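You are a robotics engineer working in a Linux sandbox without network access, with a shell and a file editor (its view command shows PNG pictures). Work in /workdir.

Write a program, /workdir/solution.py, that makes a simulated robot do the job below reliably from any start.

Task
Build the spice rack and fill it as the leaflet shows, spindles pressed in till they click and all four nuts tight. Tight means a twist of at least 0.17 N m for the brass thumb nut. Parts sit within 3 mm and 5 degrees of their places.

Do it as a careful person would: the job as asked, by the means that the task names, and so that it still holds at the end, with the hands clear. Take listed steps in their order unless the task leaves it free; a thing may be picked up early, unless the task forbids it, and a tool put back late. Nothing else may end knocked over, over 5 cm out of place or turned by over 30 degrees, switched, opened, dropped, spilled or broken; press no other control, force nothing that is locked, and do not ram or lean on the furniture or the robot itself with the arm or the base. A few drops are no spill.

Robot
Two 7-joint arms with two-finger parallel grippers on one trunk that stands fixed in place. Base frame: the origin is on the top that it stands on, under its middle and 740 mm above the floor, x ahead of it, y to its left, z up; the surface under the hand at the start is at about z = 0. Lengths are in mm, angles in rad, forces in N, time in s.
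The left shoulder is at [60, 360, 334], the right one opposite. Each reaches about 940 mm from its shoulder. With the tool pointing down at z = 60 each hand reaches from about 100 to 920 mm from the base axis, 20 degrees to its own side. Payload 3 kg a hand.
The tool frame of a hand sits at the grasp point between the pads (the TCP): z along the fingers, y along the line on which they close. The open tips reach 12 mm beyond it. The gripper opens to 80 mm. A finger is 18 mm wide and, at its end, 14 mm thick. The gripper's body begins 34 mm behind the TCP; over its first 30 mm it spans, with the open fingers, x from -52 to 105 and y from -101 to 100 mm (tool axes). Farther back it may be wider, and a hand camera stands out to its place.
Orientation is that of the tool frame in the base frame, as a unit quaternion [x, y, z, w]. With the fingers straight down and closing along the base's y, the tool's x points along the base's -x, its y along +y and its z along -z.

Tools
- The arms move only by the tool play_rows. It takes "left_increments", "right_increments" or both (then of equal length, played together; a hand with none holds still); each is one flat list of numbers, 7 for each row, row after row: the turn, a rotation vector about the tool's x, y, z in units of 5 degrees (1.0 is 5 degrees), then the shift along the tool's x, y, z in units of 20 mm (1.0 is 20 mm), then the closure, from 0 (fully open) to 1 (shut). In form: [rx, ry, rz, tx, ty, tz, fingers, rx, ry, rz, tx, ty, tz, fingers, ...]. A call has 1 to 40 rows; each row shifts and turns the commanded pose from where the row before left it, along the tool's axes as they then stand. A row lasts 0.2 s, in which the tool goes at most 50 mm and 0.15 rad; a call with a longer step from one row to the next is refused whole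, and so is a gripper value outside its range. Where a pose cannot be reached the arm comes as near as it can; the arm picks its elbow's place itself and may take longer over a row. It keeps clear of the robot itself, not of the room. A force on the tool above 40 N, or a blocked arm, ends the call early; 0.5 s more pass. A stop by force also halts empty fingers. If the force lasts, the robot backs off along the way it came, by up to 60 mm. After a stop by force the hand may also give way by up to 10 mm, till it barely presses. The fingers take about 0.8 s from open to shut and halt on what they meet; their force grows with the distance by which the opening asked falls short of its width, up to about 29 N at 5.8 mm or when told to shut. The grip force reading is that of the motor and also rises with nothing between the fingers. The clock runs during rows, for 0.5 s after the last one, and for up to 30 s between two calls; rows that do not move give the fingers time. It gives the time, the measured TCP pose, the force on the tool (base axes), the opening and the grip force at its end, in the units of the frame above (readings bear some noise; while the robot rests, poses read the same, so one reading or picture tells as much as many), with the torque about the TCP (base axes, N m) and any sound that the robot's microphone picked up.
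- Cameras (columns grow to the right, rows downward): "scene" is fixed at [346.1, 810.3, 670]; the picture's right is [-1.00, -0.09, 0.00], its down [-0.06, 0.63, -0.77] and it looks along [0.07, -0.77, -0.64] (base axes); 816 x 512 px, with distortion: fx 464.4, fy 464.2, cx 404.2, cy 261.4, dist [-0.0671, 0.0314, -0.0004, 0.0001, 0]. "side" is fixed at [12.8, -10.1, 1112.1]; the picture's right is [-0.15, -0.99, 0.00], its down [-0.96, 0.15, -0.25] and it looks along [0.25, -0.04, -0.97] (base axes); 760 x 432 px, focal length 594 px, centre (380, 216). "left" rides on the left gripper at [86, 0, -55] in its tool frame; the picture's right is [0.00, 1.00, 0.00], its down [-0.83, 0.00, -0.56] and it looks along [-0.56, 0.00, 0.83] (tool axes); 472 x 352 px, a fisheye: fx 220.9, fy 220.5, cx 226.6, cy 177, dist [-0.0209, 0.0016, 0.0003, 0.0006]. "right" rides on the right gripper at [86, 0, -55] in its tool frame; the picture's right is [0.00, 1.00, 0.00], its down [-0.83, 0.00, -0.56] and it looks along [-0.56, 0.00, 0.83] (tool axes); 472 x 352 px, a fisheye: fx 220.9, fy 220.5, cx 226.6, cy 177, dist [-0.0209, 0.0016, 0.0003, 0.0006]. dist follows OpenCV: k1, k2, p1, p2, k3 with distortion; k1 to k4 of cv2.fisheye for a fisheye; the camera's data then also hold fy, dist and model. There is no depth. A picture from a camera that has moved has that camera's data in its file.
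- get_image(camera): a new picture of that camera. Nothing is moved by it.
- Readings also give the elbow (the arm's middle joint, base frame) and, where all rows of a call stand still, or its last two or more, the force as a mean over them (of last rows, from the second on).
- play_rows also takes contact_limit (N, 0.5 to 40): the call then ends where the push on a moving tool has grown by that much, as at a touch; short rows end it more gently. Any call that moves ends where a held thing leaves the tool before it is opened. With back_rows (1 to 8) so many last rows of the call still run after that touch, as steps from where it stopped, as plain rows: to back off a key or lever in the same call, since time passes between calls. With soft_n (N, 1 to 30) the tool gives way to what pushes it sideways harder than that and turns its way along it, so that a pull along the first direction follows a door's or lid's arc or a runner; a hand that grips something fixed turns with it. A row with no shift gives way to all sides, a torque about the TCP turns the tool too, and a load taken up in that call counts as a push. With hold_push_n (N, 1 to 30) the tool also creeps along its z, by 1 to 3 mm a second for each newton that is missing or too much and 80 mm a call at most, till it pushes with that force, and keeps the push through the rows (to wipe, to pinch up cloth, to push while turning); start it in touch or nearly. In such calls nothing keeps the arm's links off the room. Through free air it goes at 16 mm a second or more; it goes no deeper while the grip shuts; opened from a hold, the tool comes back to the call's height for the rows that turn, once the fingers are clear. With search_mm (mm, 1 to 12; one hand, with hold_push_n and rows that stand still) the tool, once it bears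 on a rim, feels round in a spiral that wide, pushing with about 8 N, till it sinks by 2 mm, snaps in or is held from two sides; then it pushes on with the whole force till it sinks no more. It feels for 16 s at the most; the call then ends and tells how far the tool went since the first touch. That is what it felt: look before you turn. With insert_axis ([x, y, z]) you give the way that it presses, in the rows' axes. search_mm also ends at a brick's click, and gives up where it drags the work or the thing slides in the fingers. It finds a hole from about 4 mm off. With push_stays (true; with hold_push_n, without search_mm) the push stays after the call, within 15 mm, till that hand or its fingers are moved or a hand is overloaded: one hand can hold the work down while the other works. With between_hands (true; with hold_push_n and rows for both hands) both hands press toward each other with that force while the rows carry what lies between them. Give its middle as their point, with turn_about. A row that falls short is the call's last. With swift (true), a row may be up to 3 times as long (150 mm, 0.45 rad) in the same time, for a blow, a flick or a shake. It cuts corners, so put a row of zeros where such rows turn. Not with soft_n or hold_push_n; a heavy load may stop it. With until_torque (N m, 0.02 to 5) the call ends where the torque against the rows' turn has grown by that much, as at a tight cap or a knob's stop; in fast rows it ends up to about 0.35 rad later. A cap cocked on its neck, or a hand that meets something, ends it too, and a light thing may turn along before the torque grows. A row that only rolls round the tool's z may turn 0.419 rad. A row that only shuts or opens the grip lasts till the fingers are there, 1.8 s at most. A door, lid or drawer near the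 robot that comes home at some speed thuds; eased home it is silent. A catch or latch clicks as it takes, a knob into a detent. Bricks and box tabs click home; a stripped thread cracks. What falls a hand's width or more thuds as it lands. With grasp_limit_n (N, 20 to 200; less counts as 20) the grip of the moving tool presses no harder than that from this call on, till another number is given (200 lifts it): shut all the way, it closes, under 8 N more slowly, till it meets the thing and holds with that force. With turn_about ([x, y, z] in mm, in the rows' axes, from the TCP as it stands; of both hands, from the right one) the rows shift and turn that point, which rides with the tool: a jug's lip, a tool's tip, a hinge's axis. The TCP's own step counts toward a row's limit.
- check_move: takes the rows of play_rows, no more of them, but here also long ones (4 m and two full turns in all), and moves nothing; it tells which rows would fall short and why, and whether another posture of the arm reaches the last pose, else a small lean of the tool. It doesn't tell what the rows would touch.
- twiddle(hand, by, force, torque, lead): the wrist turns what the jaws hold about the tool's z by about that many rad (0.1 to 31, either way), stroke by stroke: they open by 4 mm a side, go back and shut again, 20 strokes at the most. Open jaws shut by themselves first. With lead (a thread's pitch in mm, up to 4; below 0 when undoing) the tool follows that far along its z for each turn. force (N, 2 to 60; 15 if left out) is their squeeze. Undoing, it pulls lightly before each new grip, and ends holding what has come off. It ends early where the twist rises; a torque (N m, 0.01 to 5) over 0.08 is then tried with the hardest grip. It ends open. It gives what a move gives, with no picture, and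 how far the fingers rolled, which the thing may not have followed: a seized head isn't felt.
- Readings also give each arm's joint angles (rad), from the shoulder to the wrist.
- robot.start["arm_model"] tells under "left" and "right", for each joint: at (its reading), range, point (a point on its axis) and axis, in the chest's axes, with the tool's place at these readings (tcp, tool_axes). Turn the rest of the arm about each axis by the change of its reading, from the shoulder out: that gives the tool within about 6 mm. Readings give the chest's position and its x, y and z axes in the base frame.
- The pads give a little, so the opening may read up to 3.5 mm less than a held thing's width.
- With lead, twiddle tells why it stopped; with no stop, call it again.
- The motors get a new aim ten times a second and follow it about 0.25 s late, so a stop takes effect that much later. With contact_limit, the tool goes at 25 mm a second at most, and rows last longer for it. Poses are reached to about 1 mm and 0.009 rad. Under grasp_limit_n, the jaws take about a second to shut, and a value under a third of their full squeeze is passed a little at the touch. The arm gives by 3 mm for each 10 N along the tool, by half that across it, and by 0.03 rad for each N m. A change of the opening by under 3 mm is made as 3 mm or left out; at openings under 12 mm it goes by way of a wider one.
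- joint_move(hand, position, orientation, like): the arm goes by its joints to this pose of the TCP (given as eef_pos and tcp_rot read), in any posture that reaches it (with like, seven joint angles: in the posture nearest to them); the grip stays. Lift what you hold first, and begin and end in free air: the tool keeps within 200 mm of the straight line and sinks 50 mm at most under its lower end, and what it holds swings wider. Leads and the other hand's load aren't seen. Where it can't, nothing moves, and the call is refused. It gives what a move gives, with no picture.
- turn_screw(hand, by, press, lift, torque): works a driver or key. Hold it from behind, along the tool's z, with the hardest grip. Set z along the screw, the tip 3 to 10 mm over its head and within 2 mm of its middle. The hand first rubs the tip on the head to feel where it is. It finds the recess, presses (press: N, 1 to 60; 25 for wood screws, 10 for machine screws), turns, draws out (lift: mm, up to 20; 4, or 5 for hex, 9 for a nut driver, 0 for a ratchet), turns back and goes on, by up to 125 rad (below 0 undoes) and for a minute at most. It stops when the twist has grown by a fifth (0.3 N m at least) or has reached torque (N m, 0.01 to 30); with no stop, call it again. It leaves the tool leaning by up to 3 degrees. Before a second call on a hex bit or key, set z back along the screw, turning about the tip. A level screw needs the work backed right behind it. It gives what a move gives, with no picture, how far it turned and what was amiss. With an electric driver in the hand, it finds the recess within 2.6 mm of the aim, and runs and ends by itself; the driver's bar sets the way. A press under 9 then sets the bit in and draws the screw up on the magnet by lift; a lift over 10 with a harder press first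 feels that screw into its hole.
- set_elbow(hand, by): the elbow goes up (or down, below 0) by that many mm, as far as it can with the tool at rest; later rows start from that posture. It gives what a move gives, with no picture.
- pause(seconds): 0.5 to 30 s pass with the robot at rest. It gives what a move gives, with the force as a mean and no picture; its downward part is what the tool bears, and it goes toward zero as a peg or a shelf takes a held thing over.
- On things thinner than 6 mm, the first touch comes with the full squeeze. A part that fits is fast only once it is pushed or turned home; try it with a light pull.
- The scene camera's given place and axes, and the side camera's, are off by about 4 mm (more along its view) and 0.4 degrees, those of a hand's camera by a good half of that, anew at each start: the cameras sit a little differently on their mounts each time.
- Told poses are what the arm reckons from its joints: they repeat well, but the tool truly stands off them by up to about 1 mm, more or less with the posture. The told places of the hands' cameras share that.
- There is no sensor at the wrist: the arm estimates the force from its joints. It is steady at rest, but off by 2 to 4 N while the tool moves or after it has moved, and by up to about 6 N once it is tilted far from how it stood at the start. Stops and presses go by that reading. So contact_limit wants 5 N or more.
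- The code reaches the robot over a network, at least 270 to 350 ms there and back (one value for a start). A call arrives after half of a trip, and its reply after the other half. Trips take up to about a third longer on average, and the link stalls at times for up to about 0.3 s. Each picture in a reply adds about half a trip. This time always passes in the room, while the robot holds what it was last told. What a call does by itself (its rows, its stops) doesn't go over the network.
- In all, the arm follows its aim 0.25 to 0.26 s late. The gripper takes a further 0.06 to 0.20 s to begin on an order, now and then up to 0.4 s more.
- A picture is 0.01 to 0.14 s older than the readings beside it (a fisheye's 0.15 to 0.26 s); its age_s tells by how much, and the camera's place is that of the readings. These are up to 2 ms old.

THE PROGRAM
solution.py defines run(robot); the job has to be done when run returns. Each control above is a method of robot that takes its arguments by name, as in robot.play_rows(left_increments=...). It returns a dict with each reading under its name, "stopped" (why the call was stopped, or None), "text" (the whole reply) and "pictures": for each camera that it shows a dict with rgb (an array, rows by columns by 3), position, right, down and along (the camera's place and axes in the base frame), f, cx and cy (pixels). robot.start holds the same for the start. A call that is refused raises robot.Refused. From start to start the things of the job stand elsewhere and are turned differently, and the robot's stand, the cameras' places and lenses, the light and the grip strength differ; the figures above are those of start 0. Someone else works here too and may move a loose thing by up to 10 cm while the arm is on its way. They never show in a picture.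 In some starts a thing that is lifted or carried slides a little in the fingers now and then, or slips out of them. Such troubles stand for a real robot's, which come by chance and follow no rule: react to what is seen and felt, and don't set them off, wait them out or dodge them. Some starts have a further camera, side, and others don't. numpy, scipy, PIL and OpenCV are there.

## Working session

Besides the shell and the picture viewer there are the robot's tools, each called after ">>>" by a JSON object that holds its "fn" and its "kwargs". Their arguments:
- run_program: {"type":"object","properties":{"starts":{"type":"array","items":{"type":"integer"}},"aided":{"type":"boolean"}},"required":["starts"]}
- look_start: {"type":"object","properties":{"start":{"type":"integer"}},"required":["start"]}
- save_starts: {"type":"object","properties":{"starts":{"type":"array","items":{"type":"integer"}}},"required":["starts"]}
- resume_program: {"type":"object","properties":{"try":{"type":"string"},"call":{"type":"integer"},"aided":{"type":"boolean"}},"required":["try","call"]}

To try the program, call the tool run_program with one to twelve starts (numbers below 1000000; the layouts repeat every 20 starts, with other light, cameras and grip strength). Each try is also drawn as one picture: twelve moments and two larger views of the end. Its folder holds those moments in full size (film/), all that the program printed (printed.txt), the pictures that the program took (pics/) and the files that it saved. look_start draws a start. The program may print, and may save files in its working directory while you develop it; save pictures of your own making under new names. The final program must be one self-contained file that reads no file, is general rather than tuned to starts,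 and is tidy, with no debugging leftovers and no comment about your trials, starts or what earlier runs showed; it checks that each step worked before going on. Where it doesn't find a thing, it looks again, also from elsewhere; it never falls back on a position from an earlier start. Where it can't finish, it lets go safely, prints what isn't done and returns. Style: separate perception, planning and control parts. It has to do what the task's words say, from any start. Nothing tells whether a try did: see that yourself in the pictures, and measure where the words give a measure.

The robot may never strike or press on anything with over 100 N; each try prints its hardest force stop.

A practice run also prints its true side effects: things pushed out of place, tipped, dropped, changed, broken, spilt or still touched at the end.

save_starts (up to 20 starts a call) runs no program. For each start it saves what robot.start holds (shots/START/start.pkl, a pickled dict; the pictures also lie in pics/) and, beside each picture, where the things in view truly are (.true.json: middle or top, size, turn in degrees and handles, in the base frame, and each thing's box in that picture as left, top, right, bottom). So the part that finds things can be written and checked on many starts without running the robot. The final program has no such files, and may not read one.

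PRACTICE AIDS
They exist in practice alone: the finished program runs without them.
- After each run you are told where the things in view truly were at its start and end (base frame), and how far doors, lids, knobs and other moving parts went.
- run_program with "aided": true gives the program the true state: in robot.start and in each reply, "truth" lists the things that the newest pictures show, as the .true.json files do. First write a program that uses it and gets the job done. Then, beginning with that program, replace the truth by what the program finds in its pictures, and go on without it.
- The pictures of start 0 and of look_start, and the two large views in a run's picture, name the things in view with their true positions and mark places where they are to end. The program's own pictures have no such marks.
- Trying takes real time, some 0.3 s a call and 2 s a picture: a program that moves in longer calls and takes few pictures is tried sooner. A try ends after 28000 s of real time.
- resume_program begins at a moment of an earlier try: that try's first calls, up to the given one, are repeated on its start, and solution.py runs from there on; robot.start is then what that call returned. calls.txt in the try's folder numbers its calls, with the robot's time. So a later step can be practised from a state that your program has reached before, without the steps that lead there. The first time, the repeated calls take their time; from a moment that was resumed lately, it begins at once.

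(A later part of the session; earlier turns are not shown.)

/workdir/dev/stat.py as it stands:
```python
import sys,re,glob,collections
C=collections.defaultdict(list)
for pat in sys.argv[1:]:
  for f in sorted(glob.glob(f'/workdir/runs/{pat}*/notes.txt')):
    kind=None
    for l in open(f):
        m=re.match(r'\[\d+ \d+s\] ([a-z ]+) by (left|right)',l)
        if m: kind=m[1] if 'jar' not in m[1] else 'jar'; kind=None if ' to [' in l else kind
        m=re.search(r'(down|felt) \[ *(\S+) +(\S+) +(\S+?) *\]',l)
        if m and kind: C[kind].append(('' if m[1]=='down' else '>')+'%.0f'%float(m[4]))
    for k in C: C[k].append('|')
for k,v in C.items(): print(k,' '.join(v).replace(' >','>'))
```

```bash
cd /workdir && cat src/e_planning.py; sed -n 1,160p src/d_kinematics.py
```

```text
# ======================================================================================================
# Planning: free space, postures and routes
# ======================================================================================================

POLE = [cylinder(52, (0, 70)), box((-130, 76), 60, (0, 140)),
        cylinder(26, (0, 1000)).moved(shift(z=120) @ turn(y=-0.23))]
WALL = box((725, 900), 4000, (-100, 2000))
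FROM_ITSELF = {'link': 14.0, 'hand': 32.0, 'camera': 21.0, 'finger': 6.0}
FROM_POLE, FROM_OTHER_ARM, FROM_OTHER_COLUMN, TCP_FROM_COLUMNS = 6.0, 52.0, 42.0, 130.0


def gap_to_solids(centres, radii, solids):
    """The least gap between any solid and the spheres of each row."""
    gaps = np.full(len(centres), 200.0)
    low, high = centres.min((0, 1)), centres.max((0, 1))
    for solid in solids:
        middle = solid.frame[:3, 3]
        if np.linalg.norm(middle - np.clip(middle, low, high)) - np.linalg.norm(solid.half) < 60 + np.max(radii):
            gaps = np.minimum(gaps, (solid.distance(centres) - radii).min(1))
    return gaps


def gap_to_spheres(centres, radii, others, other_radii):
    squares = ((centres ** 2).sum(-1)[:, :, None] + (others ** 2).sum(-1)[:, None]
               - 2 * centres @ others.transpose(0, 2, 1))
    return (np.sqrt(np.maximum(squares, 0)) - radii[:, None] - other_radii).min((1, 2))


def shortfall(value, least, ample):
    """Nothing for an ample value, rising to 1 at the least allowed, infinite below that."""
    return np.where(value < least, np.inf, np.clip((ample - value) / (ample - least), 0, 1) ** 2)


def joint_strain(chain, postures):
    """How near postures are to the joints' limits or to one that failed, and how far from a plain elbow-up one.

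    Rows pull a wrist that is turned over back towards the plain posture, so such postures are the last resort.
    """
    strain = (shortfall(chain.slack(postures).min(-1), 0.06, 0.3) + shortfall(postures[..., 3], 0.62, 1.0)
              + 0.3 * np.abs(postures[..., [2, 4]]).sum(-1) + 4 * ramp(np.abs(postures[..., 4]), 1.3, 2.0))
    for failed in chain.failed:
        strain = strain + 1.5 * np.exp(-(posture_distance(postures, failed) / 0.45) ** 2)
    return np.where(np.isnan(strain), np.inf, strain)


def posture_distance(first, second):
    return np.linalg.norm((first - second) * (1, 1, 0.8, 0.8, 0.5, 0.5, 0.2), axis=-1)


class Space:
    """What one arm has to keep clear of: things, the table, itself and the other arm."""

    def __init__(self, chain, other, things, other_spheres=None):
        self.chain, self.things, self.other = chain, list(things), other_spheres
        self.stands = chain.stand + other.stand
        self.column = [other.stand[1], cylinder(60, (274, 400), x=other.shoulder[0], y=other.shoulder[1])]
        self.axes = [Solid(stand[1].frame, stand[1].half * (0, 0, 1), True) for stand in (chain.stand, other.stand)]

    def hand_gaps(self, tools, hand):
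        """Gap from the hand's body and fingers to the things, for tool poses alone."""
        centres = hand[:, :3] @ tools[:, :3, :3].transpose(0, 2, 1) + tools[:, None, :3, 3]
        body = hand[:, 2] < -30
        above = (centres[:, body, 2] - hand[body, 3]).min(1)
        return np.minimum(gap_to_solids(centres, hand[:, 3], self.things), above)

    def gaps(self, postures, hand):
        """Gaps of the hand to the room and of the links to the room, and the room to spare within the robot itself."""
        chain = self.chain
        links, tool = chain.spheres(postures, hand)
        radii, far = chain.body[:, 3], chain.links >= 2
        of_hand = np.minimum(gap_to_solids(tool, hand[:, 3], self.things + [WALL]), (tool[..., 2] - hand[:, 3]).min(1))
        of_links = np.minimum(gap_to_solids(links[:, far], radii[far], self.things + [WALL]),
                              (links[..., 2] - radii).min(1))
        centres, order = np.concatenate([links, tool], 1), np.append(chain.links, np.full(len(hand), 6))
        margins = np.append(np.full(len(radii), FROM_ITSELF['link']),
                            np.select([hand[:, 2] > -30, hand[:, 0] > 40], [FROM_ITSELF['finger'], FROM_ITSELF['camera']],
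                                      FROM_ITSELF['hand']))
        radii = np.append(radii, hand[:, 3])
        inner, far, outer = order <= 1, order >= 2, order >= 4
        spare = [gap_to_solids(centres[:, far], (radii + margins)[far], self.stands),
                 gap_to_solids(centres[:, far], radii[far] + FROM_POLE, POLE),
                 gap_to_solids(centres[:, far], radii[far] + FROM_OTHER_COLUMN, self.column),
                 gap_to_solids(chain.forward(postures)[:, None, :3, 3], TCP_FROM_COLUMNS, self.axes),
                 gap_to_spheres(centres[:, outer], (radii + margins)[outer], centres[:, inner], radii[inner])]
        if self.other is not None:
            spare.append(gap_to_spheres(centres, radii + FROM_OTHER_ARM, self.other[None, :, :3], self.other[:, 3]))
        return of_hand, of_links, np.min(spare, 0)

    def strain(self, postures, hand):
        """How awkward each posture is; infinite where it cannot be used."""
        _, of_links, spare = self.gaps(postures, hand)
        return shortfall(of_links, 10, 40) + 2.5 * shortfall(spare, 0, 35) + joint_strain(self.chain, postures)

    def reach(self, strokes, hand):
        """For each stroke (tool poses that follow each other), the easiest postures and their strain."""
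        strokes = np.asarray(strokes)
        choices = self.chain.postures_for(strokes[:, 0])
        least = joint_strain(self.chain, choices)
        order = np.argsort(least, 1)
        best = np.zeros(strokes.shape[:2] + (7,))
        strains = np.full(len(strokes), np.inf)
        for ranks in (order[:, :1], order[:, 1:5], order[:, 5:24]):
            which, column = np.nonzero(np.take_along_axis(least, ranks, 1) < strains[:, None] - 0.1)
            postures = choices[which, ranks[which, column]][:, None]
            strain = np.zeros(len(which))
            for index in range(strokes.shape[1]):
                if not len(which):
                    break
                solved, good = self.chain.solve(strokes[which, index], postures[:, -1], 10)
                good &= np.abs(solved - postures[:, -1]).max(1) < 1.0
                strain = np.maximum(strain, self.strain(solved, hand))
                good &= strain < strains[which]
                postures = np.concatenate([postures, solved[:, None]], 1)[good]
                which, strain = which[good], strain[good]
            for row, found, value in zip(which, postures, strain):
                if value < strains[row]:
                    best[row], strains[row] = found[1:], value
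        return best, strains

    def route(self, start, goal, hand, margins, random):
        """Postures that lead from the start to the goal by straight joint moves, or None.

        Away from the two ends the route keeps the margins, which stand for the three kinds of gaps.
        """
        ends = np.array([start, goal])
        at_ends = np.array(self.gaps(ends, hand)).T
        lean = max(np.arccos(-self.chain.forward(ends)[:, 2, 2].clip(-1, 1)).max() + 0.25, 0.9)

        def clear(postures):
            away = np.abs(postures[:, None] - ends).max(2)[:, :, None]
            needed = np.minimum((at_ends - 3 + np.multiply(margins, 2) * away).min(1), margins)
            upright = self.chain.forward(postures)[:, 2, 2] < -np.cos(lean)
            return (np.array(self.gaps(postures, hand)).T >= needed).all(1) & upright

        def free(first, second):
            return clear(np.linspace(first, second, int(np.abs(second - first).max() / 0.04) + 2)).all()

        if free(start, goal):
            return [goal]
        stops = self._stops(ends, random)
        nodes = np.concatenate([ends, stops[clear(stops)]])
        lengths = posture_distance(nodes[:, None], nodes) + 0.3
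        known = set()
        for _ in range(250):
            before = dijkstra(np.where(np.isfinite(lengths), lengths, 0), indices=1, return_predecessors=True)[1]
            path = [0]
            while path[-1] > 1 or len(path) == 1:
                path.append(before[path[-1]])
            if path[-1] < 0:
                return None
            for edge in zip(path, path[1:]):
                if edge not in known and not free(nodes[edge[0]], nodes[edge[1]]):
                    lengths[edge] = lengths[edge[::-1]] = np.inf
                    break
                known.add(edge)
            else:
                return list(nodes[path[1:]])
        return None

    def _stops(self, ends, random):
        """Postures to pass through: above both ends, above the way between them, and round about."""
        chain = self.chain
        shares = np.concatenate([np.repeat([0, 1], 14), random.uniform(0, 1, 24)])[:, None]
        postures = ends[0] + shares * (ends[1] - ends[0])
        goals = chain.forward(postures)
        goals[:, 2, 3] += np.resize([40, 80, 130, 200, 260], len(goals))
        loose = np.arange(len(goals)) % 14 >= 4
        goals[loose, :2, 3] += random.normal(0, 80, (loose.sum(), 2))
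        raised = chain.solve(goals, postures)[0]
        choices = chain.postures_for(goals)
        easy = np.nan_to_num(choices[np.arange(len(goals)), joint_strain(chain, choices).argmin(1)])
        scattered = raised + random.normal(0, 0.25, raised.shape)
        return np.clip(np.concatenate([raised, easy[::2], scattered[::2]]), chain.low + 0.1, chain.high - 0.1)


def resting_postures(chain):
    """High, folded postures in which an arm is out of the other's way."""
    outward = np.sign(chain.shoulder[1]) * chain.sense
    return np.array([[outward * bearing, -0.45, 0, 1.75, 0, 1.6, -0.8] for bearing in (0.6, 0.0, 1.1, 1.6, 2.2, -0.5)])


# ======================================================================================================
# Planning: the arms' kinematics and bodies
# ======================================================================================================

WRIST_SWINGS = np.radians([0, 180, *np.outer([-1, 1], [4, 9, 16, 24, 34, 45, 58, 72, 90, 110, 130, 155]).ravel()])


def angle_about(axis, first, second):
    return np.arctan2((np.cross(first, second) * axis).sum(-1), (first * second).sum(-1))


def joint_angles(axes, tool):
    """The angle at each joint, from the axis before it to the one after it."""
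    axes = np.broadcast_arrays(np.array([1.0, 0, 0]), *axes, tool[..., :3, 0])
    return np.stack([angle_about(axes[i], axes[i - 1], axes[i + 1]) for i in range(1, 8)], -1)


def row_of(start, end, count, radius):
    return [(*p, radius) for p in np.linspace(start, end, count)]


def hand_spheres(opening):
    """The hand in the tool frame: fingers, body, cable box, camera and flange."""
    spheres = []
    for side in (-1, 1):
        y = side * (opening / 2 + 7)
        spheres += row_of((-3, y, 5), (-3, y, -11), 3, 7) + row_of((3, y, 5), (3, y, -11), 3, 7)
        spheres += [(0, y + side * 9, -25, 11)]
        spheres += row_of((side * 11, -91, -44), (side * 11, 91, -44), 15, 10.5)
        spheres += row_of((-40, side * 5, -52), (-40, side * 5, -66), 2, 14)
        spheres += [(0, side * 62, -122, 26)]
    spheres += row_of((0, -74, -76), (0, 74, -76), 7, 30)
    spheres += [(91, 0, -58, 22), (65, 0, -76, 10), (45, 0, -85, 10), (0, 0, -130, 46), (0, 0, -165, 46)]
    return np.array(spheres, float)


class Chain:
    """One arm's kinematics, for many postures at a time, and its links as spheres."""

    def __init__(self, model, chest):
        self.zero = np.array(model['at'], float)
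        self.low, self.high = np.array(model['range'], float).T
        self.points = np.array(model['point'], float) + chest
        self.axes = unit(np.array(model['axis'], float))
        axes = Rotation.from_matrix(np.array(model['tool_axes'], float).T).as_matrix()
        self.tool = pose(np.array(model['tcp'], float) + chest, axes)
        self.shoulder, self.failed = self.points[0], []
        self.sense = self.axes[0, 2]
        self.cross = np.array([np.cross(np.eye(3), a) for a in self.axes])
        self.links, self.body = self._link_spheres()
        self._wrist_and_elbow()
        x, y, height = self.shoulder
        self.stand = [cylinder(72, (0, 140), x=x, y=y), cylinder(58, (140, height), x=x, y=y),
                      box((x - 154, x), (y - 80, y + 80), (0, 110)), box((x - 130, x + 20), (y - 95, y + 95), (0, 35))]

    def _link_spheres(self):
        p, a = self.points, self.axes
        along = self.tool[:3, 2]
        forearm = unit(np.sign(a[4] @ (p[4] - p[3])) * a[4])
        upper = unit(p[2] - p[1])
        parts = [(0, row_of(p[1] - 72 * a[1], p[1] + 72 * a[1], 3, 60)),
                 (1, row_of(p[1] + 90 * upper, p[1] + 250 * upper, 4, 60)),
                 (2, row_of(p[3] - 58 * a[3], p[3] + 58 * a[3], 3, 58)),
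                 (3, row_of(p[4] - 310 * forearm, p[4] - 215 * forearm, 3, 60)),
                 (4, row_of(p[4] - 160 * forearm + 62 * a[5], p[4] - 55 * forearm + 85 * a[5], 3, 42)
                  + row_of(p[4], p[4] + 76 * a[5], 2, 54)),
                 (5, row_of(self.tool[:3, 3] - 205 * along, self.tool[:3, 3] - 250 * along, 2, 50))]
        return (np.concatenate([[link] * len(s) for link, s in parts]), np.concatenate([s for _, s in parts]))

    def motions(self, postures):
        """For each posture, how each link has moved from the model's posture."""
        angles = (postures - self.zero)[:, :, None, None]
        steps = np.zeros(postures.shape + (4, 4))
        rotations = np.eye(3) + np.sin(angles) * self.cross + (1 - np.cos(angles)) * (self.cross @ self.cross)
        steps[..., :3, :3] = rotations
        steps[..., :3, 3] = self.points - np.einsum('njab,jb->nja', rotations, self.points)
        steps[..., 3, 3] = 1
        for joint in range(1, 7):
            steps[:, joint] = steps[:, joint - 1] @ steps[:, joint]
        return steps

    def forward(self, postures):
        return self.motions(np.atleast_2d(postures))[:, 6] @ self.tool

    def spheres(self, postures, hand):
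        """Centres of the links' spheres and of the hand's, for each posture."""
        motions = self.motions(np.atleast_2d(postures))
        frames = motions[:, self.links]
        links = np.einsum('nsab,sb->nsa', frames[..., :3, :3], self.body[:, :3]) + frames[..., :3, 3]
        tools = motions[:, 6] @ self.tool
        return links, hand[:, :3] @ tools[:, :3, :3].transpose(0, 2, 1) + tools[:, None, :3, 3]

    def filled(self, posture, hand):
        """The spheres (x, y, z, radius) of the links and of the hand in one posture."""
        return np.column_stack([np.concatenate(self.spheres(posture, hand), 1)[0], [*self.body[:, 3], *hand[:, 3]]])

    def solve(self, goals, seeds, rounds=30):
        """Postures near the seeds that put the tool at the goals, and which of them do."""
        postures = np.array(seeds, float)
        for _ in range(rounds + 1):
            motions = self.motions(postures)
            tools = motions[:, 6] @ self.tool
            miss = np.hstack([(goals[:, :3, 3] - tools[:, :3, 3]) / 300,
                              rotation_vector(goals[:, :3, :3] @ tools[:, :3, :3].transpose(0, 2, 1))])
            reached = np.abs(miss).max(1) < 1e-3
            if reached.all():
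                break
            axes = np.einsum('njab,jb->nja', motions[..., :3, :3], self.axes)
            points = np.einsum('njab,jb->nja', motions[..., :3, :3], self.points) + motions[..., :3, 3]
            columns = np.concatenate([np.cross(axes, tools[:, None, :3, 3] - points) / 300, axes], 2)
            gram = columns.transpose(0, 2, 1) @ columns + 2e-3 * np.eye(6)
            step = (columns @ np.linalg.solve(gram, miss[..., None]))[..., 0]
            step /= np.maximum(np.abs(step).max(1, keepdims=True) / 0.45, 1)
            postures = np.clip(postures + step, self.low + 0.04, self.high - 0.04)
        return postures, reached

    def _wrist_and_elbow(self):
        """The wrist's place in the tool frame, and a table of the arm's triangle over the elbow's angle."""
        p, a = self.points, self.axes
        wrist = p[4] + (p[5] - p[4]) @ a[4] * a[4]
        x, y, z = carry(inverse(self.tool), wrist)
        self.wrist_out, self.wrist_back = np.hypot(x, y), -z
        self.wrist_sense = np.sign(a[5] @ np.cross(self.tool[:3, 2], wrist - self.tool[:3, 3]))
        bends = Rotation.from_rotvec((self.zero[3] - np.linspace(3.1, 0.55, 80))[:, None] * a[3])
        spans = bends.apply(self.shoulder - p[3]) + p[3] - wrist
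        self.triangle = (np.linalg.norm(spans, axis=1), angle_about(a[3], unit(spans), a[4]),
                         angle_about(a[3], unit(spans), bends.apply(a[2])))

    def postures_for(self, goals):
        """Closed-form postures for each goal, with the wrist set all round the tool; NaN where there is none."""
        along = goals[:, None, :3, 2]
        flange = goals[:, None, :3, 3] - self.wrist_back * along
        side = unit(np.cross(along, self.shoulder - flange))
        out = np.cos(WRIST_SWINGS)[:, None] * np.cross(side, along) + np.sin(WRIST_SWINGS)[:, None] * side
        sixth = self.wrist_sense * np.cross(along, out)
        span = self.shoulder - flange - self.wrist_out * out
        lengths, *angles = self.triangle
        fore, upper = (np.interp(np.linalg.norm(span, axis=-1, keepdims=True), lengths, np.unwrap(angle), np.nan, np.nan)
                       for angle in angles)
        span = unit(span)
        across = np.cross(sixth, span)
        cosine = np.cos(fore) / (np.linalg.norm(across, axis=-1, keepdims=True) + 1e-9)
        sine = np.sqrt(np.where(np.abs(cosine) < 1, 1 - cosine ** 2, np.nan))
        found = []
        for branch in (1, -1):
            fifth = cosine * np.cross(unit(across), sixth) + branch * sine * unit(across)
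            fourth = unit(np.cross(span, fifth)) * np.sign(np.sin(fore))
            third = np.cos(upper) * span + np.sin(upper) * np.cross(fourth, span)
            for flip in (1, -1):
                second = flip * unit(np.cross(self.axes[0], third))
                seventh = along * np.sign(self.axes[6] @ self.tool[:3, 2])
                found.append(joint_angles([self.axes[0], second, third, fourth, fifth, sixth, seventh], goals[:, None]))
        postures = np.concatenate(found, 1) + self.zero - joint_angles(self.axes, self.tool)
        middle = (self.low + self.high) / 2
        return (postures - middle + np.pi) % (2 * np.pi) - np.pi + middle

    def slack(self, postures):
        return np.minimum(postures - self.low, self.high - postures)
```

```bash
cd /workdir && cat dev/inhand.py dev/s2.py dev/nt.sh; python3 dev/stat.py 022 2>&1 | cut -c1-330 | head -30
```

```text
from common import *
import sol,sys,re,collections
from sol import *
def records(run):
    V,A,st=views(run); S=stream(f'/workdir/runs/{run}/states.stream'); notes=open(f'/workdir/runs/{run}/notes.txt').read()
    for i,r in enumerate(S[:-1]):
        if r[1]!='load' or S[i+1][1]!='follow': continue
        rec=S[i+1]; vs=[v for v in V if v.call<=r[0]][-r[2]:]
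        for v,(e,l) in zip(vs,rec[5]): v.lens.error=e; v.load=[Solid(*x) for x in l]
        B=Bench(POLE+A['left'].chain.stand+A['right'].chain.stand); B.things=[]
        for k,p,s,m,f in rec[4]:
            t={'leaflet':B.leaflet,'shelf':B.shelf,'holder':B.holder}.get(k) or Thing(k); t.place,t.missing,t.fitted=p,m,f
            t.support={'shelf':B.shelf,'holder':B.holder}.get(s); B.things.append(t)
        m=re.search(r'\[%d \d+s\] +TRUE held [a-z ]+(\[.*)'%r[0],notes)
        yield r[0],Thing(r[3],r[4]),vs,B,(m[1] if m else '')
if __name__=='__main__':
  out=collections.defaultdict(list)
  for run in sys.argv[1:]:
    for call,t,vs,B,true in records(run):
        others=B.fixed+B.solids(); down=-t.place[:3,2]; piv=pose(rotation=np.column_stack([np.cross((0,1,0),down),(0,1,0),down]))
        still=Fit(t.shape,t.place,vs,others,np.full(6,.02),(2,),piv,True)
        f=Fit(t.shape,t.place,vs,others,(0.5,0.5,8,0.5,10,0.5),(14,8,4,2,2),piv,True)
        out[t.kind.split()[-1]].append('%s@%d z%.1f p%.1f d%.1f,%.1f s%.2f>%.2f n%d T%s'%(run[-2:],call,f.values[2],np.degrees(f.values[4]/100),f.doubt[2],f.doubt[4],still.share,f.share,f.count,re.sub(' +',' ',true.split(' yaw')[0]).replace(' tilt ','t')))
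  pickle.dump(dict(out),open('/tmp/inhand.pkl','wb'))
  for k,v in out.items(): print(k); [print('  ',' | '.join(v[i:i+2])) for i in range(0,len(v),2)]
from common import *
import sol,sys,time
from sol import *
SC=[]
sol.note=lambda t,l=1:SC.append(t)
LF=json.load(open('leaflets.json'))
for run in sys.argv[1:]:
  V0,A,st=views(run); V0=[v for v in V0 if v.call<=26 or 90<v.call<112] if run[:3]=='019' else V0; V=[v for v in V0 if v.eye[2]>350]; n=int(run.split('start')[1]); T=true_things(n)
  t0=time.time(); B=Bench(POLE+A['left'].chain.stand+A['right'].chain.stand); B.take_stock(V,B.landmarks)
  LF[str(n%20)]=[*B.leaflet.frame[:2,3],yaw_of(B.leaflet.frame)]
  for h in A:
    vs=[v for v in V0 if v.name==h and v.eye[2]<350]
    if len(vs)>2: B.shelf.place=B.fit(B.shelf,B.shelf.frame,vs,(10,6,3,2,2),calibrate=True).frame
  for t in B.things:
    if t.support is None and t is not B.shelf and not t.missing: t.place=B.fit(t,t.frame,V,(3,2)).frame
  del SC[:]; B.take_stock(V,B.things); print(run,[t.kind for t in B.missing()],'%.0fs'%(time.time()-t0),[x.split()[2] for x in SC if "nut" in x][-3:]); B.tell_apart(V0,V); out=[]
  for t in B.things[1:]:
    if t.missing: continue
    x=min([x for x in T if x.kind==t.kind],key=lambda x:np.linalg.norm(x.frame[:2,3]-t.frame[:2,3])); d=np.degrees(yaw_of(inverse(x.frame)@t.frame))
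    if t.kind not in('shelf','holder'): d=(d+90)%180-90
    out.append('%s %.0f'%(t.kind[:2],np.linalg.norm(x.frame[:2,3]-t.frame[:2,3]))+('' if t.shape[0].is_round else '/%.0f'%d))
  print('  ',', '.join(out))
json.dump(LF,open('leaflets.json','w'))
#!/bin/bash
# nt.sh RUN FROM TO [WIDTH] [keep spots]
grep -v "${5:-spot }" /workdir/runs/$1/notes.txt | awk -F'[][ ]' -v a=$2 -v b=$3 '$2>=a && $2<=b' | sed 's/the commanded pose is now the measured one//; s/(the readings are from after the stop)//; s/approached as far as the arm can//; s/(1 is at the shoulder)//; s/  */ /g; s/doubt \[[^]]*\]//; s/fingers rolled/rolled/' | cut -c1-${4:-170} | uniq
back board 6>5 5>4 4>4 4>3 3>2 | | 6>6 6>5 5>5 5>5 5>4 4>4 4>4 | 6>5 5>4 4>4 4>3 3>3 | 0 | 4>-0 | | 2 | 6>5 5>4 4>3 3>2 | 0 | 6>5 5>3 3>2 | 0 |
spindle 7>2 5 0 -4 -3 -4 -4 | | | 4 3 0 -4 -3 -4 -4 | 1 2 1 | 1 1 1 | | 1 1 1 | 4 6>-4 | 1 2 1 | 4 4 -4 -4 -4 -4 -4 | 1 1 1 |
end board -0 -0 | 0 69>-0 | | 0 | | 0 69>-0 | | 58>-1 0 |
grooved rail -0 | -0 | | | | -0 | | 1 |
bored rail 1 | 0 | | | | -0 | | 0 |
nut 6 10>4 10>4 6 | | | | | 6 6 6 6 | | 6 6 10>6 |
jar 0 4>-1 5>-0 5>0 | | | | | -0 -0 0 5>-1 | | |
```

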